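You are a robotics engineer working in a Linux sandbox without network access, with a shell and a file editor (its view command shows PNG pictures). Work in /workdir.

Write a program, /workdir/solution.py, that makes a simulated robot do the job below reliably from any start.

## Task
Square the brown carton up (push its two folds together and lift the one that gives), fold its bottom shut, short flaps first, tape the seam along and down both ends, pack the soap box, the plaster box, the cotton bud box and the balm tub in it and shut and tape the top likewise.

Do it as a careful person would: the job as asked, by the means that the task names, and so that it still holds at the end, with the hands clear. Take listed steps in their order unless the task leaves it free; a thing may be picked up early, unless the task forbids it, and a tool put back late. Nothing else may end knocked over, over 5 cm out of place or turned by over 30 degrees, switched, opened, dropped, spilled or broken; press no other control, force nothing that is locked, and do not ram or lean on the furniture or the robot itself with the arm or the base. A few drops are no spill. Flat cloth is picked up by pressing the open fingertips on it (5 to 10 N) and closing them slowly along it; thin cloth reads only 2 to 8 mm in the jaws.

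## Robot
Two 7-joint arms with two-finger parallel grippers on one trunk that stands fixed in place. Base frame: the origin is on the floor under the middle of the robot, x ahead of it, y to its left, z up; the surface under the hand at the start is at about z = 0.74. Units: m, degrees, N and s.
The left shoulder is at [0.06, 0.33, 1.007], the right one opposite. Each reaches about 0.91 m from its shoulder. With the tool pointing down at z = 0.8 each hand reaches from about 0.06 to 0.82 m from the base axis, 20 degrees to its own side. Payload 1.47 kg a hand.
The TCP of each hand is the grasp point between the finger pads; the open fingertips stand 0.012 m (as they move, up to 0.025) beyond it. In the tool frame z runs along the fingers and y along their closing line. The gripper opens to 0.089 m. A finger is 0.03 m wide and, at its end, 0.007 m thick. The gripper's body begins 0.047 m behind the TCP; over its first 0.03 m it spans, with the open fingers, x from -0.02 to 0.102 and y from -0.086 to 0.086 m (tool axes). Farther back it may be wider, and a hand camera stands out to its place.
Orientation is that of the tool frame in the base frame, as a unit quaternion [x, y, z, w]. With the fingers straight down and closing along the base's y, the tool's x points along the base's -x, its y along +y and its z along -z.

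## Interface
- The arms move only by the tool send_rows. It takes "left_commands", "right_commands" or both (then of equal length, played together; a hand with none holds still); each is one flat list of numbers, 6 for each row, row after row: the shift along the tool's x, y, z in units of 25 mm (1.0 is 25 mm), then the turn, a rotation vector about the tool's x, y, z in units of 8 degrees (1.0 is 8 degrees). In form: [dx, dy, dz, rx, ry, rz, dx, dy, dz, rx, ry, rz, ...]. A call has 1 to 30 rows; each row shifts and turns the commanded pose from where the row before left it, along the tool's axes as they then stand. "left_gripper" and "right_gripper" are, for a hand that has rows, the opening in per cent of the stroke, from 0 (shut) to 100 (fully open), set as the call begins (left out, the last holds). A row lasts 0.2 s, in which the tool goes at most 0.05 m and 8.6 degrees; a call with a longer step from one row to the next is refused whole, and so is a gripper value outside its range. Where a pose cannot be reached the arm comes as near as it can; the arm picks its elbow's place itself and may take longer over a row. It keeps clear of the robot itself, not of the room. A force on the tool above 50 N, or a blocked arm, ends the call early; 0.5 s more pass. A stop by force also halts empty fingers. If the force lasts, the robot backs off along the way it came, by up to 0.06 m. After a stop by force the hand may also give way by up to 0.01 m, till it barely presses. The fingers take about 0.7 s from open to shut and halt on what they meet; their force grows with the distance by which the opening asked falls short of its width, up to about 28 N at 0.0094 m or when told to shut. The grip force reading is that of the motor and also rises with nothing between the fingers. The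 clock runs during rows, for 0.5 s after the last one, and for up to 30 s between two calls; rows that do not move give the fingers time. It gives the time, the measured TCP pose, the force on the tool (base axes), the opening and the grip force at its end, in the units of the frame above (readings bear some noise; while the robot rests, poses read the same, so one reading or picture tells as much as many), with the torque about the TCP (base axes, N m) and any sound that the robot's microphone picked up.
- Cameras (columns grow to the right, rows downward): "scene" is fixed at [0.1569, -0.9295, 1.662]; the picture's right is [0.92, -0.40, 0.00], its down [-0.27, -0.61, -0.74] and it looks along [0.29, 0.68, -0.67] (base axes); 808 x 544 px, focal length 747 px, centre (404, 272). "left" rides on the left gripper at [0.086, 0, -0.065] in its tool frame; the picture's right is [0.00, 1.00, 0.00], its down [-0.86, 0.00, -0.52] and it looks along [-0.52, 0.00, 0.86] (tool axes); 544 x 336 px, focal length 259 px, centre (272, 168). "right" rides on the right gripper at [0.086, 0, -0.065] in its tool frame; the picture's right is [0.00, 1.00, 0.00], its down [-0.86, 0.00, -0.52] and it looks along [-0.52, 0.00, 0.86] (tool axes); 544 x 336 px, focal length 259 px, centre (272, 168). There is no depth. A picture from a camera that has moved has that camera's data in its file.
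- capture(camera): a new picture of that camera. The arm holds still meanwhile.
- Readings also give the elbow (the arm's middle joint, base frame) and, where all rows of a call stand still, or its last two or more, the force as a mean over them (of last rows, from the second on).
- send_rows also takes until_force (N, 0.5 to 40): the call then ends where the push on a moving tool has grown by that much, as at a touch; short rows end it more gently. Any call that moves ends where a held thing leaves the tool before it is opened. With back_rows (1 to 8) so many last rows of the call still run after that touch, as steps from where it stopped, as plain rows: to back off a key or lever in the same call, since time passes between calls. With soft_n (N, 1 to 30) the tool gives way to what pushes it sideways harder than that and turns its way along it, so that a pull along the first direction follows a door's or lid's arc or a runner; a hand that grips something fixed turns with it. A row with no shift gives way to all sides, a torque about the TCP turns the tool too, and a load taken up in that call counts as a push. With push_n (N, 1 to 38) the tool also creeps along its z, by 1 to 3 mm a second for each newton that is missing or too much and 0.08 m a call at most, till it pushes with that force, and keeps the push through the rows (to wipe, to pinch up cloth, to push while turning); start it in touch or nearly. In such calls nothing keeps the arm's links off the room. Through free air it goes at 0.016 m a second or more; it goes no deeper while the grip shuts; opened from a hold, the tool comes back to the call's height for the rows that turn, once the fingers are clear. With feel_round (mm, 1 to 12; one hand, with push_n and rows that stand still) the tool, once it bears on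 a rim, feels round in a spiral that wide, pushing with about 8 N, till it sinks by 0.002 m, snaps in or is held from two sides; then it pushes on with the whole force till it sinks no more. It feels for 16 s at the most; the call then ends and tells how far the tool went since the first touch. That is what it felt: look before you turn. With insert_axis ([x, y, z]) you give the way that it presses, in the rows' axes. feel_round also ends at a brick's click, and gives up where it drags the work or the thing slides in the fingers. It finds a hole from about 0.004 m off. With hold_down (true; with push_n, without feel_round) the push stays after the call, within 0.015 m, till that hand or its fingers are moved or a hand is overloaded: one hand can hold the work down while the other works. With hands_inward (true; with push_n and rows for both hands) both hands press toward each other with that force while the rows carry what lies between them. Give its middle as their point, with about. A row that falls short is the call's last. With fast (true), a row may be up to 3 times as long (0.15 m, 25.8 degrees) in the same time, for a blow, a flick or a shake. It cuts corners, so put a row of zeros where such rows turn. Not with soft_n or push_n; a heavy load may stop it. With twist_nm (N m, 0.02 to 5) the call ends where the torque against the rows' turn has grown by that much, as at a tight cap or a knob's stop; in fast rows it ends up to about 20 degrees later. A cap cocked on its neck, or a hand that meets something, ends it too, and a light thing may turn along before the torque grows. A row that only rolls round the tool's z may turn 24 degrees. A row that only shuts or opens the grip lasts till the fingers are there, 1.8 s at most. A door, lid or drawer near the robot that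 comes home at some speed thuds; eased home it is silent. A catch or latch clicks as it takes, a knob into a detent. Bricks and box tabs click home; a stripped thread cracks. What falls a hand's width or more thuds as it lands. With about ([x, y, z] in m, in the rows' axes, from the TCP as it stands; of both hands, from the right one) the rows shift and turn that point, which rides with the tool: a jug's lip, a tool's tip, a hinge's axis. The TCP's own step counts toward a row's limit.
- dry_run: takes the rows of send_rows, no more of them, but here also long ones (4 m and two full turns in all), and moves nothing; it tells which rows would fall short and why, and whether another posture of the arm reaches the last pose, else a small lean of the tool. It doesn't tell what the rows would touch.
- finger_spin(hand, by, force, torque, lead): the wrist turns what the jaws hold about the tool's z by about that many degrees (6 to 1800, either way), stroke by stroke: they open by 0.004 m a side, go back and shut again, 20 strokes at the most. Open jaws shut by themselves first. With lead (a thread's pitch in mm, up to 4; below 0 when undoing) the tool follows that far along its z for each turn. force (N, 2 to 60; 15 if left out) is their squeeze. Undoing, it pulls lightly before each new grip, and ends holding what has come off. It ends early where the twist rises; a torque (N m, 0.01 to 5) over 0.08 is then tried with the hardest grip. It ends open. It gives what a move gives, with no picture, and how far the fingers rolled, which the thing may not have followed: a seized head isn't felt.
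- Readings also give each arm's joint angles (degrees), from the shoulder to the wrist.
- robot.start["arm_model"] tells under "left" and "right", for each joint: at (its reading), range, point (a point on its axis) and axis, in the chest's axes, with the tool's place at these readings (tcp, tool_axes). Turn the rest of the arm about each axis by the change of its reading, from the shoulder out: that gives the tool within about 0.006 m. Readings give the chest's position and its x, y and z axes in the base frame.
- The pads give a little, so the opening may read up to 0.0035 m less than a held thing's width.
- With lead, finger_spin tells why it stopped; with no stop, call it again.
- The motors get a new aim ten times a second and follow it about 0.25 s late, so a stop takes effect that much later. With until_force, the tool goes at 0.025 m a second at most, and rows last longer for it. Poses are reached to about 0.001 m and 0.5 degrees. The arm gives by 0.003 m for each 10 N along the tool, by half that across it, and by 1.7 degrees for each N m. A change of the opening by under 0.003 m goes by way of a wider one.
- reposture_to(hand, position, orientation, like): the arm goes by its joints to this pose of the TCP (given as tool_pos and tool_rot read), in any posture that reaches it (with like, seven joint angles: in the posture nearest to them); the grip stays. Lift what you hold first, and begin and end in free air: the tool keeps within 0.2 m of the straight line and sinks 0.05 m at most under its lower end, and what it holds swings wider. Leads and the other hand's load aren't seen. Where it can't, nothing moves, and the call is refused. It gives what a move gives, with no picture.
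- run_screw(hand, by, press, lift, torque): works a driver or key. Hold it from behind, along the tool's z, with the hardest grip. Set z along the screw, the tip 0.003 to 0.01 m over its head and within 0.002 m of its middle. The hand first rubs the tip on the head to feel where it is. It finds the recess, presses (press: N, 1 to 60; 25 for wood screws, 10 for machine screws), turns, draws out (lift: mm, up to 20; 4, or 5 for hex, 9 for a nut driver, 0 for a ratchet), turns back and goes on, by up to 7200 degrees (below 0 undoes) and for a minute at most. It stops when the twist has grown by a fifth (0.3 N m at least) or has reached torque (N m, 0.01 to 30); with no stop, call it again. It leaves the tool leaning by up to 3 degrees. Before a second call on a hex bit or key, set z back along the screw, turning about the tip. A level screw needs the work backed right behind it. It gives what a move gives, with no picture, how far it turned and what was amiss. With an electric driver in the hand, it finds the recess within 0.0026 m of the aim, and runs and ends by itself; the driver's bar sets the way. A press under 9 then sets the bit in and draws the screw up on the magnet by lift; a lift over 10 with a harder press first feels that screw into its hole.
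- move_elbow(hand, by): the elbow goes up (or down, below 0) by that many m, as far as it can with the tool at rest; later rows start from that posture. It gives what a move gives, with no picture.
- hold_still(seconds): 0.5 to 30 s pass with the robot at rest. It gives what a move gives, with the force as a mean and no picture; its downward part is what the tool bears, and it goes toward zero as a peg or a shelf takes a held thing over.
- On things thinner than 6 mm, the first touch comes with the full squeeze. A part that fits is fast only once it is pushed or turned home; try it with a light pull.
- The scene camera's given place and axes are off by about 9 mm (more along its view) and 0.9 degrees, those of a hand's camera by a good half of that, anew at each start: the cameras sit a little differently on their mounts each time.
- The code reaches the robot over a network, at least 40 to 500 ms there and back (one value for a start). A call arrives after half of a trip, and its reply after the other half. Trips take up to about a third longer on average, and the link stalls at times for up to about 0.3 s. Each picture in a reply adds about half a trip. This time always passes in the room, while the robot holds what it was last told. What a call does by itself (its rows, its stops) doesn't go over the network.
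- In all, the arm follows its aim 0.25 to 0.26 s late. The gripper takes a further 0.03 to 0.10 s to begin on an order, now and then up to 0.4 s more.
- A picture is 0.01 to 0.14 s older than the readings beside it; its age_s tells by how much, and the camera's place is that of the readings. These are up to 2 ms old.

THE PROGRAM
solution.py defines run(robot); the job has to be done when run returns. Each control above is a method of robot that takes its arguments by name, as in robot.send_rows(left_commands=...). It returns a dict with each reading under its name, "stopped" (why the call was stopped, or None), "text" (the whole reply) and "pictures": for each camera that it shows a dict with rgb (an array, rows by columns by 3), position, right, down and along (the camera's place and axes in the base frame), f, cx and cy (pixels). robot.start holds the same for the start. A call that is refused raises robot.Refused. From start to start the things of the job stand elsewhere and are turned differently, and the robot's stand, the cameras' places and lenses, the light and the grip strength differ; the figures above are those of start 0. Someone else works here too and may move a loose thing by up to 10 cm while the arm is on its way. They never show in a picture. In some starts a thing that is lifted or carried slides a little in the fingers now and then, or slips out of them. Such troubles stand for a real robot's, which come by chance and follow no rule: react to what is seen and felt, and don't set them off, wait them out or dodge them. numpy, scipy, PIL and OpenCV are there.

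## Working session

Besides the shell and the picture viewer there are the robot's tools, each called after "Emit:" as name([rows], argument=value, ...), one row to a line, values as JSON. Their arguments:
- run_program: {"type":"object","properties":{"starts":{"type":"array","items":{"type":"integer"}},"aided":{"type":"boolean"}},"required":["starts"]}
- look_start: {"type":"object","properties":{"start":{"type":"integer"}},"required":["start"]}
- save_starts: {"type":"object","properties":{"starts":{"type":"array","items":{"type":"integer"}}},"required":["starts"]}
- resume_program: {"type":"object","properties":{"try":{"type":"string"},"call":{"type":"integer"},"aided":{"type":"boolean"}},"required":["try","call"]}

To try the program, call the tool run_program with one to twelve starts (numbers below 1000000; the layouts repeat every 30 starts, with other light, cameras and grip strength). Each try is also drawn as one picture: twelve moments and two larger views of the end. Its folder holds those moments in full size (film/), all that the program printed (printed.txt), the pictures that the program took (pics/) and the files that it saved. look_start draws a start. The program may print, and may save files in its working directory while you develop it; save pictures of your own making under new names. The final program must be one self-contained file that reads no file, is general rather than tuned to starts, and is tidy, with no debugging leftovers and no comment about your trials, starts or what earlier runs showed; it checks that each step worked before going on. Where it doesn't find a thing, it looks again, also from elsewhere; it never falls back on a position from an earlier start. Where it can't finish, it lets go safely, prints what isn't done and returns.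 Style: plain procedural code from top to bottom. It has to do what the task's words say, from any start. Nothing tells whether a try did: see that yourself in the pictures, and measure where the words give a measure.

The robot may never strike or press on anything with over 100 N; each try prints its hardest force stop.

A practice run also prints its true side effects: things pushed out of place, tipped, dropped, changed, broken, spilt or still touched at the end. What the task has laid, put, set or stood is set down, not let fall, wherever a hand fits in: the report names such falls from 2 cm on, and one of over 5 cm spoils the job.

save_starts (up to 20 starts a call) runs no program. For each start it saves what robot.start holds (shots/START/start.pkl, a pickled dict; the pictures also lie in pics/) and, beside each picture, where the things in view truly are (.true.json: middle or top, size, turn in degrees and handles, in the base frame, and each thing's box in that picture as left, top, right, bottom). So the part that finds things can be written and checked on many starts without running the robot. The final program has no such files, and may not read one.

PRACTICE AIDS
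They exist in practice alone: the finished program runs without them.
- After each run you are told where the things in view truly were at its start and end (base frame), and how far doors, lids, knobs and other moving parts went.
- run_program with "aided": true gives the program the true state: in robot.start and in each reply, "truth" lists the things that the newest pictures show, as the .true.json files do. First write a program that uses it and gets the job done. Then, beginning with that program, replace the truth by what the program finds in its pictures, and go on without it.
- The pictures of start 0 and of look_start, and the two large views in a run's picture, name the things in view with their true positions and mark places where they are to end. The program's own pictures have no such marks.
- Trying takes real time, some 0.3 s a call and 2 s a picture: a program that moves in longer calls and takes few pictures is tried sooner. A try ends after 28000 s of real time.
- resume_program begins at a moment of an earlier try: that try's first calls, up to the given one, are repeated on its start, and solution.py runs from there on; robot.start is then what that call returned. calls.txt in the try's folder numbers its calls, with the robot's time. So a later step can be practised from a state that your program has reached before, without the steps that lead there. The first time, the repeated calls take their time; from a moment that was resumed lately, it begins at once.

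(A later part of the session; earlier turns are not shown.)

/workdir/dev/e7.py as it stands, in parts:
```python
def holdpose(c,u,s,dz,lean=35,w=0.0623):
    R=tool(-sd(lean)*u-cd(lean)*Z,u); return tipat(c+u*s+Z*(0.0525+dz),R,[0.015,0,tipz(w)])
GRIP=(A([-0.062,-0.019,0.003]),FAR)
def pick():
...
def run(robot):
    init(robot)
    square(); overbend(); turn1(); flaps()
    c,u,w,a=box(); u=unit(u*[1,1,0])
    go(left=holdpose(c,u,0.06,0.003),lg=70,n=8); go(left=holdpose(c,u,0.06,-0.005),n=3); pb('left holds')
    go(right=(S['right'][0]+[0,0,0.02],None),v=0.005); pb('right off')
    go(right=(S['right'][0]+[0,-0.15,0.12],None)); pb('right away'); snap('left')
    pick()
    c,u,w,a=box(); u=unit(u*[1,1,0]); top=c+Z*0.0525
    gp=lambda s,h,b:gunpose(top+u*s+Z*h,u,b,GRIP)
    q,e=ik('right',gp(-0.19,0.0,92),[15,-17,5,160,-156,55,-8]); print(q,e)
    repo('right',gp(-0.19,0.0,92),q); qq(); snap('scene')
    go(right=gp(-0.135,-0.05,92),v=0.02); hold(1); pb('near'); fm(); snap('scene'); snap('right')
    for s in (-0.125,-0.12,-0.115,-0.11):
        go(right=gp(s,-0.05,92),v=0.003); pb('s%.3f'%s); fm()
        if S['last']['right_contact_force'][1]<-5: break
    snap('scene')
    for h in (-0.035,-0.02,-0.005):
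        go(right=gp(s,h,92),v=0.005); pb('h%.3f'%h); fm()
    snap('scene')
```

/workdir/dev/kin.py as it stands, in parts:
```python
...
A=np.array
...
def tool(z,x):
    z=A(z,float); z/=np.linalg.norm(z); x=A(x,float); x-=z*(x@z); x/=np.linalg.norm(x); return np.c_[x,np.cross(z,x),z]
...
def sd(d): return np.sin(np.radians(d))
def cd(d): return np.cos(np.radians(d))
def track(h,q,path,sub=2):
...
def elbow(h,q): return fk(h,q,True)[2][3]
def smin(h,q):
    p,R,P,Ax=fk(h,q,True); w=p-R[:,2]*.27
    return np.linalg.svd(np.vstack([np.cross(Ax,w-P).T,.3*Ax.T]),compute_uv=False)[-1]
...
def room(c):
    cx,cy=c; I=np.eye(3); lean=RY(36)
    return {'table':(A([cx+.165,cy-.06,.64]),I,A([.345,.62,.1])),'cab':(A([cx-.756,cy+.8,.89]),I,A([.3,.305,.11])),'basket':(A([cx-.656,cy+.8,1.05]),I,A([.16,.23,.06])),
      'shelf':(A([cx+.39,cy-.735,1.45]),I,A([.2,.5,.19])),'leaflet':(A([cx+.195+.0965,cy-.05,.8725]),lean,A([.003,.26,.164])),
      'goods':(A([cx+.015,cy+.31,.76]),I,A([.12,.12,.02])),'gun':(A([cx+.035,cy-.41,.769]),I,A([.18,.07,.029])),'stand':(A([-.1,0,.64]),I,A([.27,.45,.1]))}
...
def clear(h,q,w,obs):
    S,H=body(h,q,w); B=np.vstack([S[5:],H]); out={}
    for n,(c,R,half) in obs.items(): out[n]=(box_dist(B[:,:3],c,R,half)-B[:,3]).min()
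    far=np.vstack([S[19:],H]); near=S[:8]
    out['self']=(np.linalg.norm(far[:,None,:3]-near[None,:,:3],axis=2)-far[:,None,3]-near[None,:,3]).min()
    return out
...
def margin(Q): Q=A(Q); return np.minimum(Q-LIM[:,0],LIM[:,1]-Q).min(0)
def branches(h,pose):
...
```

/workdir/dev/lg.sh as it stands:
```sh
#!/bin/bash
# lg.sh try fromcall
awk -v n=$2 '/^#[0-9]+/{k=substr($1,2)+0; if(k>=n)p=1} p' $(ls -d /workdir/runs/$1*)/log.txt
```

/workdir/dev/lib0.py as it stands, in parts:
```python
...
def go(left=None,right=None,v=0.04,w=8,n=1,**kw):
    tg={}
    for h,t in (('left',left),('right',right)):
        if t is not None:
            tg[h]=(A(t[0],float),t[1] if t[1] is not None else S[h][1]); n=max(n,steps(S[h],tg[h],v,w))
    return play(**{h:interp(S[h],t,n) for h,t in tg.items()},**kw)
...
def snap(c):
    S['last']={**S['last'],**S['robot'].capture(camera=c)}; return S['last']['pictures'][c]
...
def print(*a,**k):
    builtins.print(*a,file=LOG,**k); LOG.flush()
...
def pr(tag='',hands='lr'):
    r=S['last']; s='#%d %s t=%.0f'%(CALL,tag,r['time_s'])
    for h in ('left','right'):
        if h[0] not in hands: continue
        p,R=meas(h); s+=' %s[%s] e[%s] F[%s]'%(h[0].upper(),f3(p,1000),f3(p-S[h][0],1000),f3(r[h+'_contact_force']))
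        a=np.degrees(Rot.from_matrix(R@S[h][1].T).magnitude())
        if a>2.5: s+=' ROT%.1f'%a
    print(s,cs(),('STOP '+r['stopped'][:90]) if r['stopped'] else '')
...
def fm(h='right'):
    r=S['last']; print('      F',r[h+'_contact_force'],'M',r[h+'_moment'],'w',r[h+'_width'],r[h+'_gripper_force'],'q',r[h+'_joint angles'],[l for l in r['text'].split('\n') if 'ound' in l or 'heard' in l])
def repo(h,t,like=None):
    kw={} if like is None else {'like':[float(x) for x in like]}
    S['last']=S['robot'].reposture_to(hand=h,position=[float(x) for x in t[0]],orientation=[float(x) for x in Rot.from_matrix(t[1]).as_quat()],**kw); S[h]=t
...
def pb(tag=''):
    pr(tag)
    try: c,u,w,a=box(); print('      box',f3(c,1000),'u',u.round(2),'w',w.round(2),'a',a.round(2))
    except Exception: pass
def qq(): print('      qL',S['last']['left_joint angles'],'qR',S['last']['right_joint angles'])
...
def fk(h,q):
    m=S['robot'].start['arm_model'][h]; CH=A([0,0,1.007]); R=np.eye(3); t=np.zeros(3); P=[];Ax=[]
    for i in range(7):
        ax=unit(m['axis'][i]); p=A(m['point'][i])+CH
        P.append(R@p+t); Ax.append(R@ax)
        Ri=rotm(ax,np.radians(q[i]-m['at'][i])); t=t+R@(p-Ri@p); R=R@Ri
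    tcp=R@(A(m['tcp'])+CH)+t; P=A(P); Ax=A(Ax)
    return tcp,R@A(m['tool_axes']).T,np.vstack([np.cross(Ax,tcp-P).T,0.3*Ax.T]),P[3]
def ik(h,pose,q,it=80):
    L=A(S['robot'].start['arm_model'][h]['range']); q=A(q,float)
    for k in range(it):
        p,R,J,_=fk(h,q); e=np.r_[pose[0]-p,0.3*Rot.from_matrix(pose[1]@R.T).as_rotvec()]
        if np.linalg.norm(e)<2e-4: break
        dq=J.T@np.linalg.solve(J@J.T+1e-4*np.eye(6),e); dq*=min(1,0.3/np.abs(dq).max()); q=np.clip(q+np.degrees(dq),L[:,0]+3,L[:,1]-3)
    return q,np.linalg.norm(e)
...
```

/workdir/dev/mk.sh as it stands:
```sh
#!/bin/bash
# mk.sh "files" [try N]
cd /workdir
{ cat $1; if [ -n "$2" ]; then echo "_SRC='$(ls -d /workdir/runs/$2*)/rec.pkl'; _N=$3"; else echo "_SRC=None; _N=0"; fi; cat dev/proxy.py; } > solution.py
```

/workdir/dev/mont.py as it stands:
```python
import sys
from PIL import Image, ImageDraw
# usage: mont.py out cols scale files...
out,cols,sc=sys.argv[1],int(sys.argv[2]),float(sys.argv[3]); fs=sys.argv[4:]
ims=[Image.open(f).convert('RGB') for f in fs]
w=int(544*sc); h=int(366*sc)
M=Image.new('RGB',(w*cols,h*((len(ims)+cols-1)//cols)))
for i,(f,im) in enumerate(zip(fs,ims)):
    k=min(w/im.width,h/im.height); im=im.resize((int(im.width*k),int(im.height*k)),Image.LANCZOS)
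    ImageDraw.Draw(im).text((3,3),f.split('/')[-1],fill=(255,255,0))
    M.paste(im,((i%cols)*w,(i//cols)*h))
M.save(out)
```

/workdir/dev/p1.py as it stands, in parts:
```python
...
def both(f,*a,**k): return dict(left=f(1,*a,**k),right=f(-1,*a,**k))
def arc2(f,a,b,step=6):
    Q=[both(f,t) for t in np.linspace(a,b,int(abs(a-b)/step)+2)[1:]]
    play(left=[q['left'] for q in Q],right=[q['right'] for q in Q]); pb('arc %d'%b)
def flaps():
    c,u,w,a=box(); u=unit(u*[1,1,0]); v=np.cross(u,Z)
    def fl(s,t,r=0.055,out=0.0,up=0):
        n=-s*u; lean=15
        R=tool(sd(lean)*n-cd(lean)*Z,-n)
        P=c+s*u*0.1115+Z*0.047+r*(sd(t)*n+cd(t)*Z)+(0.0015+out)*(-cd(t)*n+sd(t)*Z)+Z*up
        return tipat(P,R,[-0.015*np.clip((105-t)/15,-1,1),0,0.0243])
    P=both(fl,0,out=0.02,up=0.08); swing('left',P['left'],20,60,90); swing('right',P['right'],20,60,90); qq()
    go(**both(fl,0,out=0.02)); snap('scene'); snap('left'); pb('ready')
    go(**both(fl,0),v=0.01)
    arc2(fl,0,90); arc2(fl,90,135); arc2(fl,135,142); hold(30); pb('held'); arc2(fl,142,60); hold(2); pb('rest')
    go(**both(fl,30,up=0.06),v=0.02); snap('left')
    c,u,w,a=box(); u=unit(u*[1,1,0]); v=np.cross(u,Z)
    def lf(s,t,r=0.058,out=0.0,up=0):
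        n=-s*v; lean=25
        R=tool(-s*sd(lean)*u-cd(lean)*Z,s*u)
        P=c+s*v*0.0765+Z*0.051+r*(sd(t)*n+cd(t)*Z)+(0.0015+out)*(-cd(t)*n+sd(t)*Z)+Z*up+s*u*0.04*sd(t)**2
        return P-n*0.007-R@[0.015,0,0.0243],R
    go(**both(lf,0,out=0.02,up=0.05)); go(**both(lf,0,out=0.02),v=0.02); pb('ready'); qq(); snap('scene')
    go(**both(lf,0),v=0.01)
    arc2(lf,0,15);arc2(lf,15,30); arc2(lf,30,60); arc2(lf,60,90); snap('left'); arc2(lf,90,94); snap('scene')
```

```bash
cd /workdir; cat > tmp/s5.py <<'E'
import sys; sys.path.insert(0,'/workdir/dev')
from kin import *
ROLLER=A([0.1415,-0.0505,0])
def gunframe(C,t,beta):
    gx=-(cd(beta)*t+sd(beta)*Z); gy=-sd(beta)*t+cd(beta)*Z; G=np.c_[gx,gy,np.cross(gx,gy)]; return C-G@ROLLER,G
def tape(c,t,top):
    e=.125; return [(c-e*t+Z*(top-.045),92),(c-e*t+Z*(top+.012),92),(c+Z*(top+.012),65),(c+e*t+Z*(top+.012),38),(c+e*t+Z*(top-.05),38),(c+e*t+Z*(top-.05),55)]
h='right'
for ag,gx in ((45,-.08),(62,-.11)):
 for camx in (1,):
  for psi in (-90,-45,0,45,90):
   gp=A([gx,-.019,.003]); gR=tool([sd(ag),0,-cd(ag)],[camx*cd(ag),0,camx*sd(ag)])
   t=A([-cd(psi),-sd(psi),0])
   print(ag,camx,psi,t.round(1))
   for cx,x,y in ((.371,.45,-.08),(.571,.51,-.08)):
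    obs=room((cx,-.005)); obs.pop('gun')
    for top in (.918,.847):
        fr=[gunframe(C,t,b) for C,b in tape(A([x,y,0]),t,top)]; path=[(o+G@gp,G@gR) for o,G in fr]
        for q in branches(h,path[0]):
          Q=track(h,q,path); m=margin(Q); cl=[clear(h,x,.022,obs) for x in Q]
          k=min(((c[n],n) for c in cl for n in c)); sm=min(smin(h,x) for x in Q)
          if m.min()>-3 and sm>.02: print('  ',x,top,*[Q[i].round().astype(int) for i in (0,4)],elbow(h,Q[4]),'J%d %.0f %s %.3f s%.2f'%(m.argmin()+1,m.min(),k[1],k[0],sm))
E
time python tmp/s5.py
```

```text
45 1 -90 [-0.  1.  0.]
   0.45 0.918 [  22  -47   -6  153  -28   32 -145] [  65   64   36   32  -92  117 -135] [ 0.152 -0.061  1.097] J7 27 self 0.104 s0.02
   0.45 0.847 [  20  -43   -8  162  -39   20 -135] [  62   63   32   44  -84  112 -125] [ 0.168 -0.068  1.099] J4 19 self 0.079 s0.04
45 1 -45 [-0.7  0.7  0. ]
45 1 0 [-1. -0.  0.]
45 1 45 [-0.7 -0.7  0. ]
45 1 90 [-0. -1.  0.]
62 1 -90 [-0.  1.  0.]
62 1 -45 [-0.7  0.7  0. ]
62 1 0 [-1. -0.  0.]
   0.45 0.918 [ 13  22   0  68  28  85 103] [  47 -111   51  173   35   62  130] [-0.163 -0.512  0.932] J2 5 shelf -0.029 s0.06
   0.45 0.847 [14 20  0 82 29 75 98] [  68 -110   72  182   41   60  145] [-0.092 -0.571  0.922] J4 -1 shelf -0.022 s0.07
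62 1 45 [-0.7 -0.7  0. ]
62 1 90 [-0. -1.  0.]
real	0m11.735s
user	0m11.844s
sys	0m0.060s
```

```bash
cd /workdir; python - <<'E'
s=open('/workdir/dev/p1.py').read()
s=s.replace("+Z*up+s*u*0.04*sd(t)**2","+Z*up+u*(0.052+s*0.018)").replace("n=-s*v; lean=25","n=-s*v; lean=28")
s=s.replace("go(**both(lf,0,out=0.02,up=0.05)); go(**both(lf,0,out=0.02),v=0.02); pb('ready'); qq(); snap('scene')","go(**both(lf,0,out=0.02,up=0.05)); go(**both(lf,0,out=0.02),v=0.02); pb('ready'); qq()")
s=s.replace("arc2(lf,0,15);arc2(lf,15,30); arc2(lf,30,60); arc2(lf,60,90); snap('left'); arc2(lf,90,94); snap('scene')","arc2(lf,0,30); arc2(lf,30,60); arc2(lf,60,94)")
open('/workdir/dev/p1.py','w').write(s)
s=open('/workdir/dev/e7.py').read()
s=s.replace("w=0.0623):","w=0.04):").replace("holdpose(c,u,0.06,0.003),lg=70,n=8); go(left=holdpose(c,u,0.06,-0.005)","holdpose(c,u,0.07,0.002),lg=45,n=8); go(left=holdpose(c,u,0.07,-0.010)")
open('/workdir/dev/e7.py','w').write(s)
E
dev/mk.sh "dev/lib0.py dev/p1.py dev/e7.py" 027 56
```

```text
(no output)
```

Emit:
resume_program(try="027_start5", call=56, aided=true)

```text
start 5: the program ran to its end; ended at 192 s after 19 calls; force stops 0; side effects: carton back bottom is still touched; carton front bottom is still touched; tape gun is still touched; picture: runs/029_start5/film.png
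truly, at the start (base frame, m): brown carton middle [0.571, -0.005, 0.742], turned -90.0 degrees; soap box middle [0.524, 0.305, 0.761], turned -90.0 degrees; brown carton inside top [0.526, -0.005, 0.818], turned -90.0 degrees; plaster box middle [0.524, 0.215, 0.759], turned -90.0 degrees; cotton bud box middle [0.646, 0.305, 0.763], turned -90.0 degrees; balm tub middle [0.646, 0.215, 0.762], turned -90.0 degrees; brown carton back bottom flap middle [0.482, -0.155, 0.751], turned to 0.0 degrees (shut 90.0, open 0.0); brown carton right bottom flap middle [0.486, -0.19, 0.744], turned to -0.0 degrees (shut 90.0, open 0.0); brown carton front bottom flap middle [0.482, -0.005, 0.742], turned to 0.0 degrees (shut 90.0, open 0.0); brown carton left bottom flap middle [0.486, 0.03, 0.748], turned to 0.0 degrees (shut 90.0, open 0.0); brown carton back wall middle [0.571, -0.155, 0.751], turned to 178.0 degrees (shut 90.0, open 0.0); brown carton right wall middle [0.571, -0.19, 0.744], turned to 2.0 degrees (shut 90.0, open 0.0); goods board middle [0.586, 0.26, 0.744], turned -90.0 degrees; brown carton left wall middle [0.571, 0.03, 0.748], turned to 2.0 degrees (shut 90.0, open 0.0); brown carton back top flap middle [0.66, -0.155, 0.751], turned to 0.0 degrees (shut 90.0, open 0.0); brown carton right top flap middle [0.656, -0.19, 0.744], turned to -0.0 degrees (shut 90.0, open 0.0)
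truly, at the end (base frame, m): brown carton middle [0.478, -0.07, 0.866], turned -88.0 degrees; soap box middle [0.524, 0.305, 0.761], turned -90.0 degrees; brown carton inside top [0.554, -0.067, 0.911], turned -88.0 degrees; plaster box middle [0.524, 0.215, 0.759], turned -90.0 degrees; balm tub middle [0.646, 0.215, 0.762], turned -90.0 degrees; brown carton left bottom flap middle [0.551, 0.006, 0.913], turned to 90.0 degrees (shut 90.0, open 0.0); brown carton back bottom flap middle [0.593, -0.067, 0.917], turned to 90.3 degrees (shut 90.0, open 0.0); brown carton left wall middle [0.55, 0.044, 0.866], turned to 89.3 degrees (shut 90.0, open 0.0); red tape gun middle [0.643, -0.425, 1.067], turned 8.0 degrees; brown carton front bottom flap middle [0.516, -0.069, 0.917], turned to 90.3 degrees (shut 90.0, open 0.0); brown carton back wall middle [0.631, -0.065, 0.866], turned to 90.7 degrees (shut 90.0, open 0.0); brown carton right bottom flap middle [0.558, -0.141, 0.913], turned to 90.0 degrees (shut 90.0, open 0.0); brown carton front top flap middle [0.479, -0.07, 0.778], turned to 2.0 degrees (shut 90.0, open 0.0); brown carton right wall middle [0.559, -0.18, 0.866], turned to 89.3 degrees (shut 90.0, open 0.0); brown carton right top flap middle [0.559, -0.18, 0.782], turned to 0.0 degrees (shut 90.0, open 0.0); goods board middle [0.586, 0.26, 0.744], turned -90.0 degrees
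truly, parts that move: brown carton back bottom flap turns from 90 (shut) to 0 (open) degrees: 0 at the start, 0 to 90.3 on the way, 90.3 at the end; brown carton right bottom flap turns from 90 (shut) to 0 (open) degrees: -0 at the start, -0 to 140.6 on the way, 90 at the end; brown carton front bottom flap turns from 90 (shut) to 0 (open) degrees: 0 at the start, 0 to 90.3 on the way, 90.3 at the end; brown carton left bottom flap turns from 90 (shut) to 0 (open) degrees: 0 at the start, 0 to 143.6 on the way, 90 at the end; brown carton back wall turns from 90 (shut) to 0 (open) degrees: 178 at the start, 87.7 to 178 on the way, 90.7 at the end; brown carton right wall turns from 90 (shut) to 0 (open) degrees: 2 at the start, 2 to 92.3 on the way, 89.3 at the end; brown carton left wall turns from 90 (shut) to 0 (open) degrees: 2 at the start, 2 to 92.3 on the way, 89.3 at the end; brown carton back top flap turns from 90 (shut) to 0 (open) degrees: 0 at the start, -1.3 to 1.4 on the way, -0.9 at the end
Traceback (most recent call last):
  File "solution.py", line 311, in run
    try: _run(_Proxy(robot,_SRC,_N))
         ~~~~^^^^^^^^^^^^^^^^^^^^^^^
  File "solution.py", line 269, in run
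    repo('right',gp(-0.19,0.0,92),q); qq(); snap('scene')
    ~~~~^^^^^^^^^^^^^^^^^^^^^^^^^^^^
  File "solution.py", line 106, in repo
    S['last']=S['robot'].reposture_to(hand=h,position=[float(x) for x in t[0]],orientation=[float(x) for x in Rot.from_matrix(t[1]).as_quat()],**kw); S[h]=t
              ~~~~~~~~~~~~~~~~~~~~~~~^^^^^^^^^^^^^^^^^^^^^^^^^^^^^^^^^^^^^^^^^^^^^^^^^^^^^^^^^^^^^^^^^^^^^^^^^^^^^^^^^^^^^^^^^^^^^^^^^^^^^^^^^^^^^^^
  File "solution.py", line 306, in call
    if isinstance(rep,tuple): raise s.Refused(rep[1])
                              ^^^^^^^^^^^^^^^^^^^^^^^
Refused: it found no way there; nothing moved
```

```bash
cd /workdir; dev/lg.sh 029 58 | cut -c1-220; python dev/mont.py tmp/m.png 2 0.9 $(ls runs/029_start5/pics/*.png | tail -6)
```

```text
#58 ready t=163 L[657,-2,1004] e[-2,-0,0] F[-0,0,0] R[447,-34,1001] e[-2,-2,-2] F[-0,-0,-1] C[0.477,-0.07,0.866] y-90 t90 ft:1 lb:87 rb:85 W89.5 
      box 554,-69,866 u [0.01 1.   0.  ] w [ 1.   -0.01  0.  ] a [ 0.  0. -1.]
      qL [17.8, 34.4, 5.1, 69.4, 24.9, 67.3, 103.5] qR [19.7, -7.3, 8.1, 125.1, 32.7, 52.8, 100.2]
#60 arc 30 t=166 L[614,0,998] e[4,1,1] F[5,3,-0] R[496,-32,996] e[-3,0,-1] F[-6,-2,0] C[0.478,-0.069,0.866] y-88 t90 bb:26 fb:28 ft:1 lb:87 rb:86 W88.7 
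      box 556,-68,866 u [-0.  1.  0.] w [ 1.   -0.02  0.  ] a [ 0.  0. -1.]
#61 arc 60 t=168 L[591,1,981] e[3,2,5] F[3,2,4] R[518,-32,979] e[-2,1,3] F[-5,-0,5] C[0.48,-0.07,0.866] y-88 t90 bb:52 bt:1 fb:54 lb:88 rb:88 W89.1 
      box 557,-67,866 u [-0.02  1.    0.  ] w [1. 0. 0.] a [ 0.  0. -1.]
#62 arc 94 t=170 L[581,-1,947] e[1,0,4] F[-1,2,6] R[530,-32,948] e[2,1,5] F[2,2,5] C[0.481,-0.07,0.866] y-88 t90 bb:90 bt:1 fb:89 lb:90 rb:90 W89.1 
      box 558,-67,866 u [-0.02  1.    0.  ] w [1. 0. 0.] a [ 0.  0. -1.]
#64 left holds t=174 L[559,6,946] e[3,2,9] F[0,2,11] R[529,-32,947] e[0,1,4] F[-2,-0,5] C[0.478,-0.07,0.866] y-88 t90 bb:90 bt:-1 fb:90 ft:2 lb:90 rb:90 W89.3 
      box 555,-67,866 u [-0.03  1.    0.  ] w [1.   0.01 0.  ] a [ 0.  0. -1.]
#65 right off t=175 L[560,6,946] e[3,2,9] F[2,2,12] R[528,-32,964] e[-1,1,1] F[-1,0,-1] C[0.478,-0.07,0.866] y-88 t90 bb:90 bt:-1 fb:90 ft:2 lb:90 rb:90 W89.3 
      box 554,-67,866 u [-0.02  1.    0.  ] w [1.   0.01 0.  ] a [ 0.  0. -1.]
#66 right away t=177 L[559,6,946] e[3,2,9] F[0,3,12] R[529,-180,1082] e[0,2,-1] F[-0,0,-0] C[0.478,-0.07,0.866] y-88 t90 bb:90 bt:-1 fb:90 ft:2 lb:90 rb:90 W89.3 
      box 555,-67,866 u [-0.02  1.    0.  ] w [1.   0.01 0.  ] a [ 0.  0. -1.]
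#72 shut t=187 R[584,-450,774] e[1,0,2] F[2,-0,-0] C[0.478,-0.07,0.866] y-88 t90 G[0.643,-0.424,0.769] y8 t0 bb:90 bt:-1 fb:90 ft:2 lb:90 rb:90 W89.3 
      F [2.0, -0.3, -0.3] M [-0.11, 0.37, 0.0] w 0.0219 27.4 q [-10.2, 28.7, -2.9, 112.4, 2.4, 39.0, -22.8] []
#74 lift t=192 R[584,-452,1072] e[0,-1,0] F[-1,1,-3] C[0.478,-0.07,0.866] y-88 t90 G[0.642,-0.425,1.067] y8 t0 bb:90 bt:-1 fb:90 ft:2 lb:90 rb:90 W89.3 
      F [-0.6, 1.0, -3.0] M [-0.11, 0.35, 0.02] w 0.0219 28.1 q [-9.9, 12.1, -3.6, 84.8, 0.6, 83.3, -21.7] []
[   9.8686  -27.5862   -4.972   146.0337 -170.7618   29.0186   -8.3998] 0.00011582807308005004
```

View /workdir/tmp/m.png

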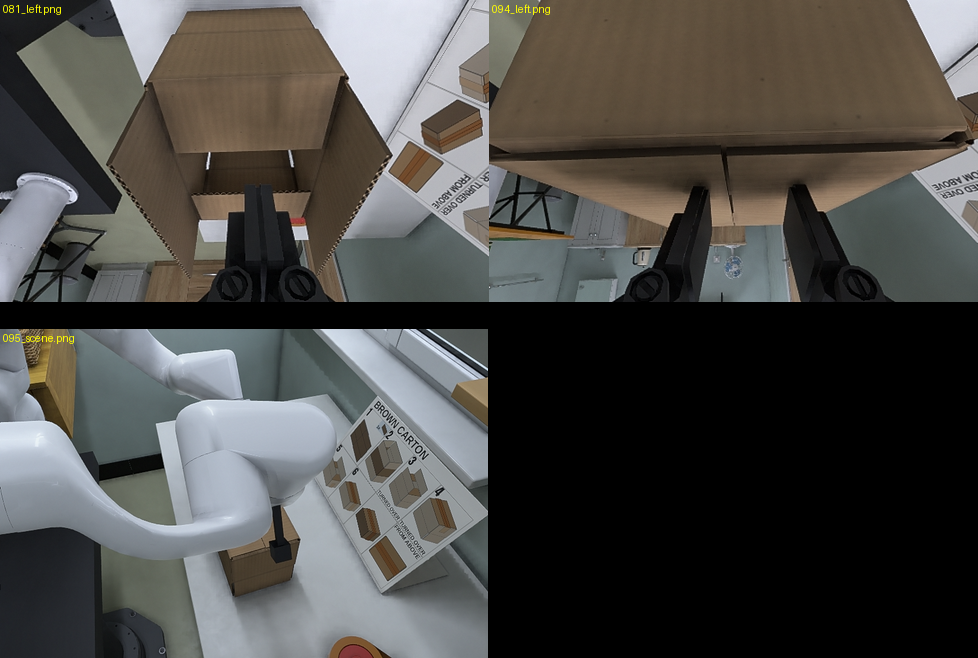

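```bash
cd /workdir; cat > tmp/s6.py <<'E'
import sys; sys.path.insert(0,'/workdir/dev')
from kin import *
q0=A([-9.9, 12.1, -3.6, 84.8, 0.6, 83.3, -21.7]); q1=A([-10,-15,-5,120,-90,15,-10]); q2=A([9.8,-27.6,-5,146,-170.8,29,-8.4])
for a,b in ((q0,q1),(q1,q2)):
  for t in np.linspace(0,1,5):
    q=a+(b-a)*t; p,R=fk('right',q); print(q.round(0),p,R[:,2],p+R@[.2,.03,0])
E
python tmp/s6.py
python - <<'E'
s=open('/workdir/dev/e7.py').read()
s=s.replace("    repo('right',gp(-0.19,0.0,92),q)","    for qi in ([-15,-10,-5,105,0,35,-20],[-15,-20,-5,125,-85,15,-15]): repo('right',fk('right',qi)[:2],qi); qq()\n    repo('right',gp(-0.19,0.0,92),q)")
open('/workdir/dev/e7.py','w').write(s)
E
dev/mk.sh "dev/lib0.py dev/p1.py dev/e7.py" 029 74
```

```text
[-10.  12.  -4.  85.   1.  83. -22.] [ 0.583 -0.451  1.071] [-0.004 -0.002 -1.   ] [ 0.786 -0.452  1.071]
[-10.   5.  -4.  94. -22.  66. -19.] [ 0.595 -0.537  1.113] [ 0.176 -0.403 -0.898] [ 0.794 -0.52   1.144]
[-10.  -1.  -4. 102. -45.  49. -16.] [ 0.611 -0.569  1.175] [ 0.393 -0.647 -0.653] [ 0.796 -0.503  1.22 ]
[-10.  -8.  -5. 111. -67.  32. -13.] [ 0.623 -0.543  1.221] [ 0.632 -0.666 -0.395] [ 0.777 -0.414  1.249]
[-10. -15.  -5. 120. -90.  15. -10.] [ 0.617 -0.473  1.223] [ 0.837 -0.483 -0.256] [ 0.715 -0.296  1.209]
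[-10. -15.  -5. 120. -90.  15. -10.] [ 0.617 -0.473  1.223] [ 0.837 -0.483 -0.256] [ 0.715 -0.296  1.209]
[  -5.  -18.   -5.  126. -110.   18.  -10.] [ 0.604 -0.435  1.187] [ 0.871 -0.447 -0.203] [ 0.673 -0.263  1.106]
[  -0.  -21.   -5.  133. -130.   22.   -9.] [ 0.59  -0.396  1.161] [ 0.925 -0.359 -0.127] [ 0.627 -0.253  1.023]
[   5.  -24.   -5.  140. -151.   26.   -9.] [ 0.575 -0.351  1.141] [ 0.978 -0.204 -0.051] [ 0.586 -0.255  0.963]
[  10.  -28.   -5.  146. -171.   29.   -8.] [ 0.555 -0.297  1.121] [1.    0.016 0.   ] [ 0.555 -0.26   0.922]
```

Emit:
resume_program(try="029_start5", call=74, aided=true)

```text
start 5: the program ran to its end; ended at 215 s after 17 calls; force stops 0; side effects: carton back bottom is still touched; carton front bottom is still touched; tape gun is still touched; picture: runs/030_start5/film.png
truly, at the start (base frame, m): brown carton middle [0.571, -0.005, 0.742], turned -90.0 degrees; soap box middle [0.524, 0.305, 0.761], turned -90.0 degrees; brown carton inside top [0.526, -0.005, 0.818], turned -90.0 degrees; plaster box middle [0.524, 0.215, 0.759], turned -90.0 degrees; cotton bud box middle [0.646, 0.305, 0.763], turned -90.0 degrees; balm tub middle [0.646, 0.215, 0.762], turned -90.0 degrees; brown carton back bottom flap middle [0.482, -0.155, 0.751], turned to 0.0 degrees (shut 90.0, open 0.0); brown carton right bottom flap middle [0.486, -0.19, 0.744], turned to -0.0 degrees (shut 90.0, open 0.0); brown carton front bottom flap middle [0.482, -0.005, 0.742], turned to 0.0 degrees (shut 90.0, open 0.0); brown carton left bottom flap middle [0.486, 0.03, 0.748], turned to 0.0 degrees (shut 90.0, open 0.0); brown carton back wall middle [0.571, -0.155, 0.751], turned to 178.0 degrees (shut 90.0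, open 0.0); brown carton right wall middle [0.571, -0.19, 0.744], turned to 2.0 degrees (shut 90.0, open 0.0); goods board middle [0.586, 0.26, 0.744], turned -90.0 degrees; brown carton left wall middle [0.571, 0.03, 0.748], turned to 2.0 degrees (shut 90.0, open 0.0); brown carton back top flap middle [0.66, -0.155, 0.751], turned to 0.0 degrees (shut 90.0, open 0.0); brown carton right top flap middle [0.656, -0.19, 0.744], turned to -0.0 degrees (shut 90.0, open 0.0)
truly, at the end (base frame, m): brown carton middle [0.477, -0.07, 0.866], turned -88.0 degrees; soap box middle [0.524, 0.305, 0.761], turned -90.0 degrees; brown carton inside top [0.554, -0.067, 0.911], turned -88.0 degrees; plaster box middle [0.524, 0.215, 0.759], turned -90.0 degrees; balm tub middle [0.646, 0.215, 0.762], turned -90.0 degrees; brown carton left bottom flap middle [0.551, 0.006, 0.913], turned to 90.0 degrees (shut 90.0, open 0.0); brown carton back bottom flap middle [0.593, -0.067, 0.917], turned to 90.3 degrees (shut 90.0, open 0.0); brown carton left wall middle [0.55, 0.044, 0.866], turned to 89.3 degrees (shut 90.0, open 0.0); brown carton front bottom flap middle [0.516, -0.069, 0.917], turned to 90.3 degrees (shut 90.0, open 0.0); red tape gun middle [0.605, -0.231, 1.06], turned 3.0 degrees; brown carton back wall middle [0.631, -0.066, 0.866], turned to 90.7 degrees (shut 90.0, open 0.0); brown carton right bottom flap middle [0.558, -0.142, 0.913], turned to 90.0 degrees (shut 90.0, open 0.0); brown carton left top flap middle [0.55, 0.044, 0.781], turned to -0.0 degrees (shut 90.0, open 0.0); brown carton back top flap middle [0.632, -0.066, 0.778], turned to -0.9 degrees (shut 90.0, open 0.0); brown carton front top flap middle [0.479, -0.07, 0.778], turned to 2.0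 degrees (shut 90.0, open 0.0); brown carton right wall middle [0.559, -0.18, 0.866], turned to 89.3 degrees (shut 90.0, open 0.0)
truly, parts that move: brown carton back bottom flap turns from 90 (shut) to 0 (open) degrees: 0 at the start, 0 to 90.3 on the way, 90.3 at the end; brown carton right bottom flap turns from 90 (shut) to 0 (open) degrees: -0 at the start, -0 to 90 on the way, 90 at the end; brown carton front bottom flap turns from 90 (shut) to 0 (open) degrees: 0 at the start, 0 to 90.3 on the way, 90.3 at the end; brown carton left bottom flap turns from 90 (shut) to 0 (open) degrees: 0 at the start, 0 to 90 on the way, 90 at the end; brown carton back wall turns from 90 (shut) to 0 (open) degrees: 178 at the start, 90.5 to 178 on the way, 90.7 at the end; brown carton right wall turns from 90 (shut) to 0 (open) degrees: 2 at the start, 2 to 89.5 on the way, 89.3 at the end; brown carton left wall turns from 90 (shut) to 0 (open) degrees: 2 at the start, 2 to 89.5 on the way, 89.3 at the end; brown carton back top flap turns from 90 (shut) to 0 (open) degrees: 0 at the start, -1.3 to 1.4 on the way, -0.9 at the end
```

```bash
cd /workdir; dev/lg.sh 030 74 | cut -c1-220; python dev/mont.py tmp/m.png 2 0.9 $(ls runs/030_start5/pics/*.png | tail -5)
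```

```text
#74 lift t=192 R[584,-452,1072] e[0,-1,0] F[-1,1,-3] C[0.478,-0.07,0.866] y-88 t90 G[0.642,-0.425,1.067] y8 t0 bb:90 bt:-1 fb:90 ft:2 lb:90 rb:90 W89.3 
      F [-0.6, 1.0, -3.0] M [-0.11, 0.35, 0.02] w 0.0219 28.1 q [-9.9, 12.1, -3.6, 84.8, 0.6, 83.3, -21.7] []
[   9.8686  -27.5862   -4.972   146.0337 -170.7618   29.0186   -8.3998] 0.00011582807308005004
      qL [15.8, 15.8, 9.2, 108.4, 41.1, 46.7, 88.6] qR [-13.1, -9.0, -6.7, 103.2, -0.8, 38.5, -19.4]
      qL [15.8, 15.8, 9.2, 108.4, 41.1, 46.7, 88.6] qR [-16.3, -20.0, -3.9, 125.0, -83.7, 14.7, -15.9]
      qL [15.8, 15.8, 9.2, 108.4, 41.1, 46.7, 88.5] qR [10.3, -27.7, -5.4, 145.8, -170.7, 28.6, -8.5]
#80 near t=204 L[559,6,946] e[3,2,9] F[1,1,12] R[554,-242,1071] e[0,-1,0] F[1,0,-4] C[0.478,-0.07,0.866] y-88 t90 G[0.605,-0.256,1.016] y3 t134 bb:90 bt:-1 fb:90 ft:2 lb:90 rb:90 W89.3 
      box 553,-67,866 u [-0.02  1.    0.  ] w [1.   0.01 0.  ] a [ 0.  0. -1.]
      F [0.6, 0.5, -4.5] M [0.06, 0.23, -0.01] w 0.0219 27.9 q [12.2, -21.6, 2.1, 150.3, -159.4, 40.2, -12.9] []
#83 s-0.125 t=207 L[559,6,946] e[3,2,9] F[1,1,11] R[553,-232,1070] e[-1,-1,-1] F[1,1,-3] C[0.478,-0.07,0.866] y-88 t90 G[0.604,-0.246,1.015] y3 t134 bb:90 bt:-1 fb:90 ft:2 lb:90 rb:90 W89.3 
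      box 555,-68,866 u [-0.02  1.    0.  ] w [1.   0.01 0.  ] a [ 0.  0. -1.]
      F [0.8, 0.6, -3.0] M [0.06, 0.29, 0.02] w 0.0219 27.4 q [12.7, -21.3, 3.3, 150.3, -157.1, 40.8, -14.2] []
#84 s-0.120 t=208 L[559,6,946] e[3,2,9] F[1,2,11] R[554,-227,1070] e[-0,-1,-0] F[0,0,-5] C[0.478,-0.07,0.866] y-88 t90 G[0.605,-0.241,1.016] y3 t134 bb:90 bt:-1 fb:90 ft:2 lb:90 rb:90 W89.3 
      box 555,-68,866 u [-0.02  1.    0.  ] w [1.   0.01 0.  ] a [ 0.  0. -1.]
      F [0.3, 0.3, -4.6] M [0.06, 0.3, 0.03] w 0.0219 28.1 q [12.9, -21.0, 3.8, 150.0, -156.1, 41.1, -14.7] []
#85 s-0.115 t=209 L[559,6,946] e[3,2,9] F[1,2,12] R[553,-222,1070] e[-1,-1,-1] F[-1,-0,-3] C[0.478,-0.07,0.866] y-88 t90 G[0.604,-0.236,1.015] y3 t134 bb:90 bt:-1 fb:90 ft:2 lb:90 rb:90 W89.3 
      box 555,-68,866 u [-0.02  1.    0.  ] w [1.   0.01 0.  ] a [ 0.  0. -1.]
      F [-0.6, -0.1, -3.2] M [0.08, 0.27, 0.0] w 0.0219 27.8 q [13.1, -20.8, 4.4, 150.0, -155.0, 41.4, -15.3] []
#86 s-0.110 t=210 L[559,6,946] e[3,2,9] F[1,1,11] R[554,-216,1070] e[0,-0,-0] F[-0,0,-5] C[0.478,-0.07,0.866] y-88 t90 G[0.605,-0.231,1.016] y3 t134 bb:90 bt:-1 fb:90 ft:2 lb:90 rb:90 W89.3 
      box 555,-68,866 u [-0.02  1.    0.  ] w [1.   0.01 0.  ] a [ 0.  0. -1.]
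      F [-0.3, 0.0, -4.9] M [0.06, 0.29, 0.0] w 0.0219 28.0 q [13.4, -20.2, 5.0, 149.4, -153.7, 41.7, -16.1] []
#88 h-0.035 t=212 L[559,6,946] e[3,2,9] F[1,2,12] R[554,-216,1086] e[-0,-1,-0] F[-1,-0,-4] C[0.478,-0.07,0.866] y-88 t90 G[0.605,-0.231,1.031] y3 t134 bb:90 bt:-1 fb:90 ft:2 lb:90 rb:90 W89.3 
      box 555,-68,866 u [-0.02  1.    0.  ] w [1.   0.01 0.  ] a [ 0.  0. -1.]
      F [-0.9, -0.2, -4.2] M [0.08, 0.28, -0.01] w 0.0219 27.6 q [13.1, -21.8, 4.9, 148.3, -153.1, 39.4, -17.5] []
#89 h-0.020 t=214 L[559,6,946] e[3,2,9] F[1,2,11] R[554,-218,1101] e[0,-2,0] F[-1,0,-4] C[0.477,-0.07,0.866] y-88 t90 G[0.605,-0.232,1.046] y3 t134 bb:90 bt:-1 fb:90 ft:2 lb:90 rb:90 W89.3 
      box 555,-68,866 u [-0.02  1.    0.  ] w [1.   0.01 0.  ] a [ 0.  0. -1.]
      F [-0.8, 0.2, -4.1] M [0.1, 0.27, 0.01] w 0.0219 27.6 q [12.8, -23.2, 4.6, 147.0, -152.5, 36.8, -18.7] []
#90 h-0.005 t=215 L[559,6,946] e[3,2,9] F[1,2,11] R[554,-216,1115] e[-0,-0,-0] F[-0,0,-4] C[0.477,-0.07,0.866] y-88 t90 G[0.605,-0.231,1.061] y3 t134 bb:90 bt:-1 fb:90 ft:2 lb:90 rb:90 W89.3 
      box 555,-68,866 u [-0.02  1.    0.  ] w [1.   0.01 0.  ] a [ 0.  0. -1.]
      F [-0.3, 0.3, -4.4] M [0.07, 0.3, -0.02] w 0.0219 28.0 q [12.5, -24.5, 4.7, 145.6, -151.2, 34.2, -20.4] []
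```

View /workdir/tmp/m.png

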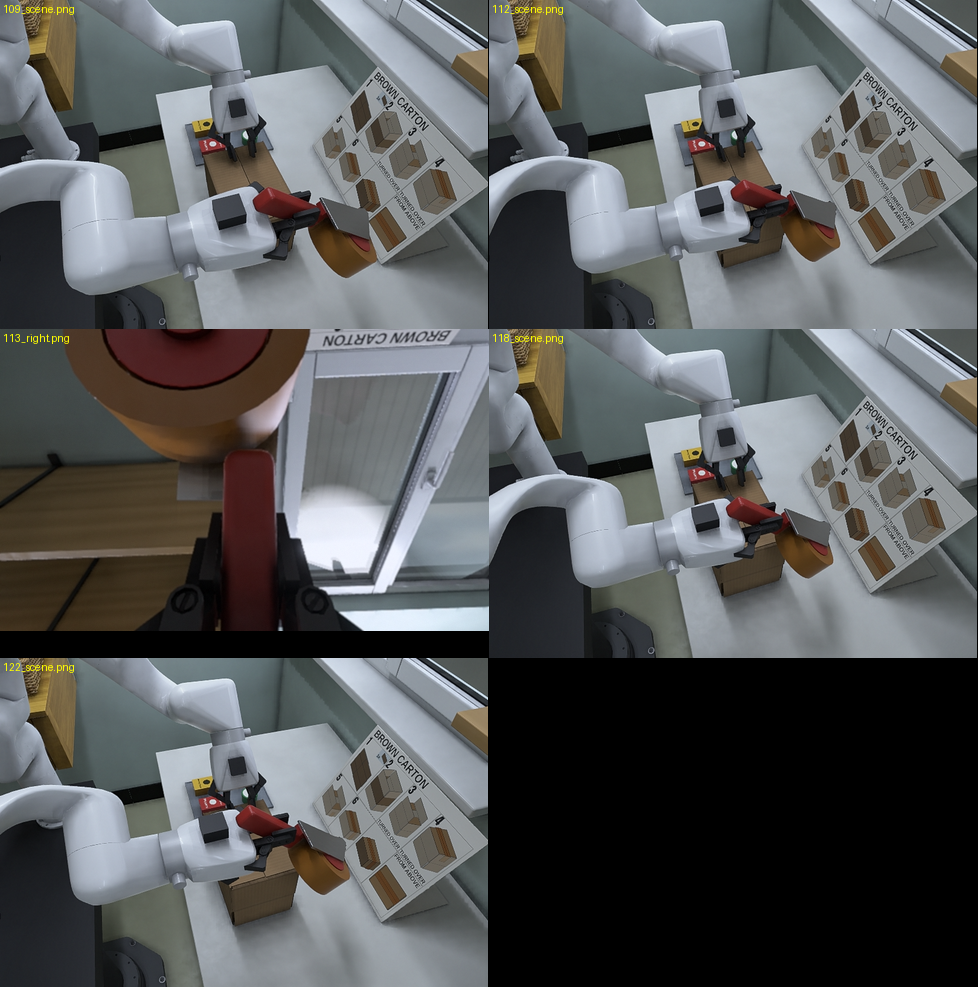

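```bash
cd /workdir
cat > tmp/s6.py <<'E'
import sys; sys.path.insert(0,'/workdir/dev')
from kin import *
q0=A([-9.9, 12.1, -3.6, 84.8, 0.6, 83.3, -21.7])
path=[(A([.55,-.45,1.07]),tool([0,-1,-1],X)),(A([.52,-.48,1.08]),tool([0,-1,0],[1,0,-.3])),(A([.52,-.48,1.10]),tool([0,-1,0],[0,0,-1])),(A([.55,-.42,1.10]),tool([1,-1,0],[0,0,-1])),(A([.555,-.29,1.10]),tool([1,0,0],[0,0,-1]))]
for q in track('right',q0,path): print(q.round(0),elbow('right',q),smin('right',q))
path=[(A([.55,-.45,1.07]),tool([.3,-1,-1],X)),(A([.55,-.48,1.08]),tool([.7,-1,0],[.3,0,-1])),(A([.555,-.29,1.10]),tool([1,0,0],[0,0,-1]))]
for q in track('right',q0,path): print(q.round(0),elbow('right',q),smin('right',q))
E
python tmp/s6.py
```

```text
[  4.   3.   1. 105. -46.  81.  17.] [ 0.13  -0.324  1.296] 0.17088653839583487
[ 11.   9.   3. 120. -82. 101.  24.] [ 0.158 -0.309  1.287] 0.1996486708241229
[ 10.   8.   4. 119. -82. 101. -52.] [ 0.149 -0.311  1.29 ] 0.19836765420511293
[   9.  -17.    0.  145. -114.   63.  -46.] [ 0.023 -0.335  1.302] 0.1624311291475104
[  18.  -27.  -11.  149. -166.   34.  -16.] [-0.018 -0.366  1.292] 0.12766971173092873
[ -0.  -6.   4. 118. -50.  65.  19.] [ 0.082 -0.327  1.304] 0.18694354819974054
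[  -1.  -10.    5.  142. -111.   67.  -30.] [ 0.059 -0.325  1.305] 0.17360316399473993
[   8.  -26.   -2.  148. -168.   33.  -11.] [-0.02  -0.343  1.293] 0.12926978981926687
```

```bash
cd /workdir; python - <<'E'
s=open('/workdir/dev/e7.py').read()
s=s.replace("GRIP=(A([-0.062,","GRIP=(A([-0.050,")
a=s.index("    q,e=ik('right',gp"); b=s.index("    go(right=gp(-0.135")
s=s[:a]+'''    go(right=([.55,-.45,1.07],tool([.3,-1,-1],X)),v=0.02,w=4); go(right=([.55,-.48,1.08],tool([.7,-1,0],[.3,0,-1])),v=0.02,w=4)
    go(right=gp(-0.19,-0.03,92),v=0.02,w=4); qq(); snap('scene'); pr(); fm()
'''+s[b:]
open('/workdir/dev/e7.py','w').write(s)
E
dev/mk.sh "dev/lib0.py dev/p1.py dev/e7.py" 029 68
```

```text
(no output)
```

Emit:
resume_program(try="029_start5", call=68, aided=true)

```text
start 5: the program ran to its end; ended at 222 s after 23 calls; force stops 0; side effects: carton back bottom is still touched; carton front bottom is still touched; tape gun is still touched; picture: runs/031_start5/film.png
truly, at the start (base frame, m): brown carton middle [0.571, -0.005, 0.742], turned -90.0 degrees; soap box middle [0.524, 0.305, 0.761], turned -90.0 degrees; brown carton inside top [0.526, -0.005, 0.818], turned -90.0 degrees; plaster box middle [0.524, 0.215, 0.759], turned -90.0 degrees; cotton bud box middle [0.646, 0.305, 0.763], turned -90.0 degrees; balm tub middle [0.646, 0.215, 0.762], turned -90.0 degrees; brown carton back bottom flap middle [0.482, -0.155, 0.751], turned to 0.0 degrees (shut 90.0, open 0.0); brown carton right bottom flap middle [0.486, -0.19, 0.744], turned to -0.0 degrees (shut 90.0, open 0.0); brown carton front bottom flap middle [0.482, -0.005, 0.742], turned to 0.0 degrees (shut 90.0, open 0.0); brown carton left bottom flap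 middle [0.486, 0.03, 0.748], turned to 0.0 degrees (shut 90.0, open 0.0); brown carton back wall middle [0.571, -0.155, 0.751], turned to 178.0 degrees (shut 90.0, open 0.0); brown carton right wall middle [0.571, -0.19, 0.744], turned to 2.0 degrees (shut 90.0, open 0.0); goods board middle [0.586, 0.26, 0.744], turned -90.0 degrees; brown carton left wall middle [0.571, 0.03, 0.748], turned to 2.0 degrees (shut 90.0, open 0.0); brown carton back top flap middle [0.66, -0.155, 0.751], turned to 0.0 degrees (shut 90.0, open 0.0); brown carton right top flap middle [0.656, -0.19, 0.744], turned to -0.0 degrees (shut 90.0, open 0.0)
truly, at the end (base frame, m): brown carton middle [0.477, -0.07, 0.866], turned -88.0 degrees; soap box middle [0.524, 0.305, 0.761], turned -90.0 degrees; brown carton inside top [0.554, -0.067, 0.911], turned -88.0 degrees; plaster box middle [0.524, 0.215, 0.759], turned -90.0 degrees; balm tub middle [0.646, 0.215, 0.762], turned -90.0 degrees; brown carton left bottom flap middle [0.551, 0.006, 0.913], turned to 90.0 degrees (shut 90.0, open 0.0); brown carton back bottom flap middle [0.593, -0.067, 0.917], turned to 90.3 degrees (shut 90.0, open 0.0); brown carton left wall middle [0.55, 0.044, 0.866], turned to 89.3 degrees (shut 90.0, open 0.0); red tape gun middle [0.591, -0.231, 1.052], turned 4.0 degrees; brown carton front bottom flap middle [0.516, -0.069, 0.917], turned to 90.3 degrees (shut 90.0, open 0.0); brown carton back wall middle [0.631, -0.066, 0.866], turned to 90.7 degrees (shut 90.0, open 0.0); brown carton right bottom flap middle [0.558, -0.142, 0.913], turned to 90.0 degrees (shut 90.0, open 0.0); brown carton left top flap middle [0.55, 0.044, 0.781], turned to -0.0 degrees (shut 90.0, open 0.0); brown carton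 back top flap middle [0.632, -0.066, 0.778], turned to -0.9 degrees (shut 90.0, open 0.0); brown carton front top flap middle [0.479, -0.07, 0.778], turned to 2.0 degrees (shut 90.0, open 0.0); brown carton right wall middle [0.559, -0.18, 0.866], turned to 89.3 degrees (shut 90.0, open 0.0)
truly, parts that move: brown carton back bottom flap turns from 90 (shut) to 0 (open) degrees: 0 at the start, 0 to 90.3 on the way, 90.3 at the end; brown carton right bottom flap turns from 90 (shut) to 0 (open) degrees: -0 at the start, -0 to 90 on the way, 90 at the end; brown carton front bottom flap turns from 90 (shut) to 0 (open) degrees: 0 at the start, 0 to 90.3 on the way, 90.3 at the end; brown carton left bottom flap turns from 90 (shut) to 0 (open) degrees: 0 at the start, 0 to 90 on the way, 90 at the end; brown carton back wall turns from 90 (shut) to 0 (open) degrees: 178 at the start, 90.5 to 178 on the way, 90.7 at the end; brown carton right wall turns from 90 (shut) to 0 (open) degrees: 2 at the start, 2 to 89.5 on the way, 89.3 at the end; brown carton left wall turns from 90 (shut) to 0 (open) degrees: 2 at the start, 2 to 89.5 on the way, 89.3 at the end; brown carton back top flap turns from 90 (shut) to 0 (open) degrees: 0 at the start, -1.3 to 1.4 on the way, -0.9 at the end
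```

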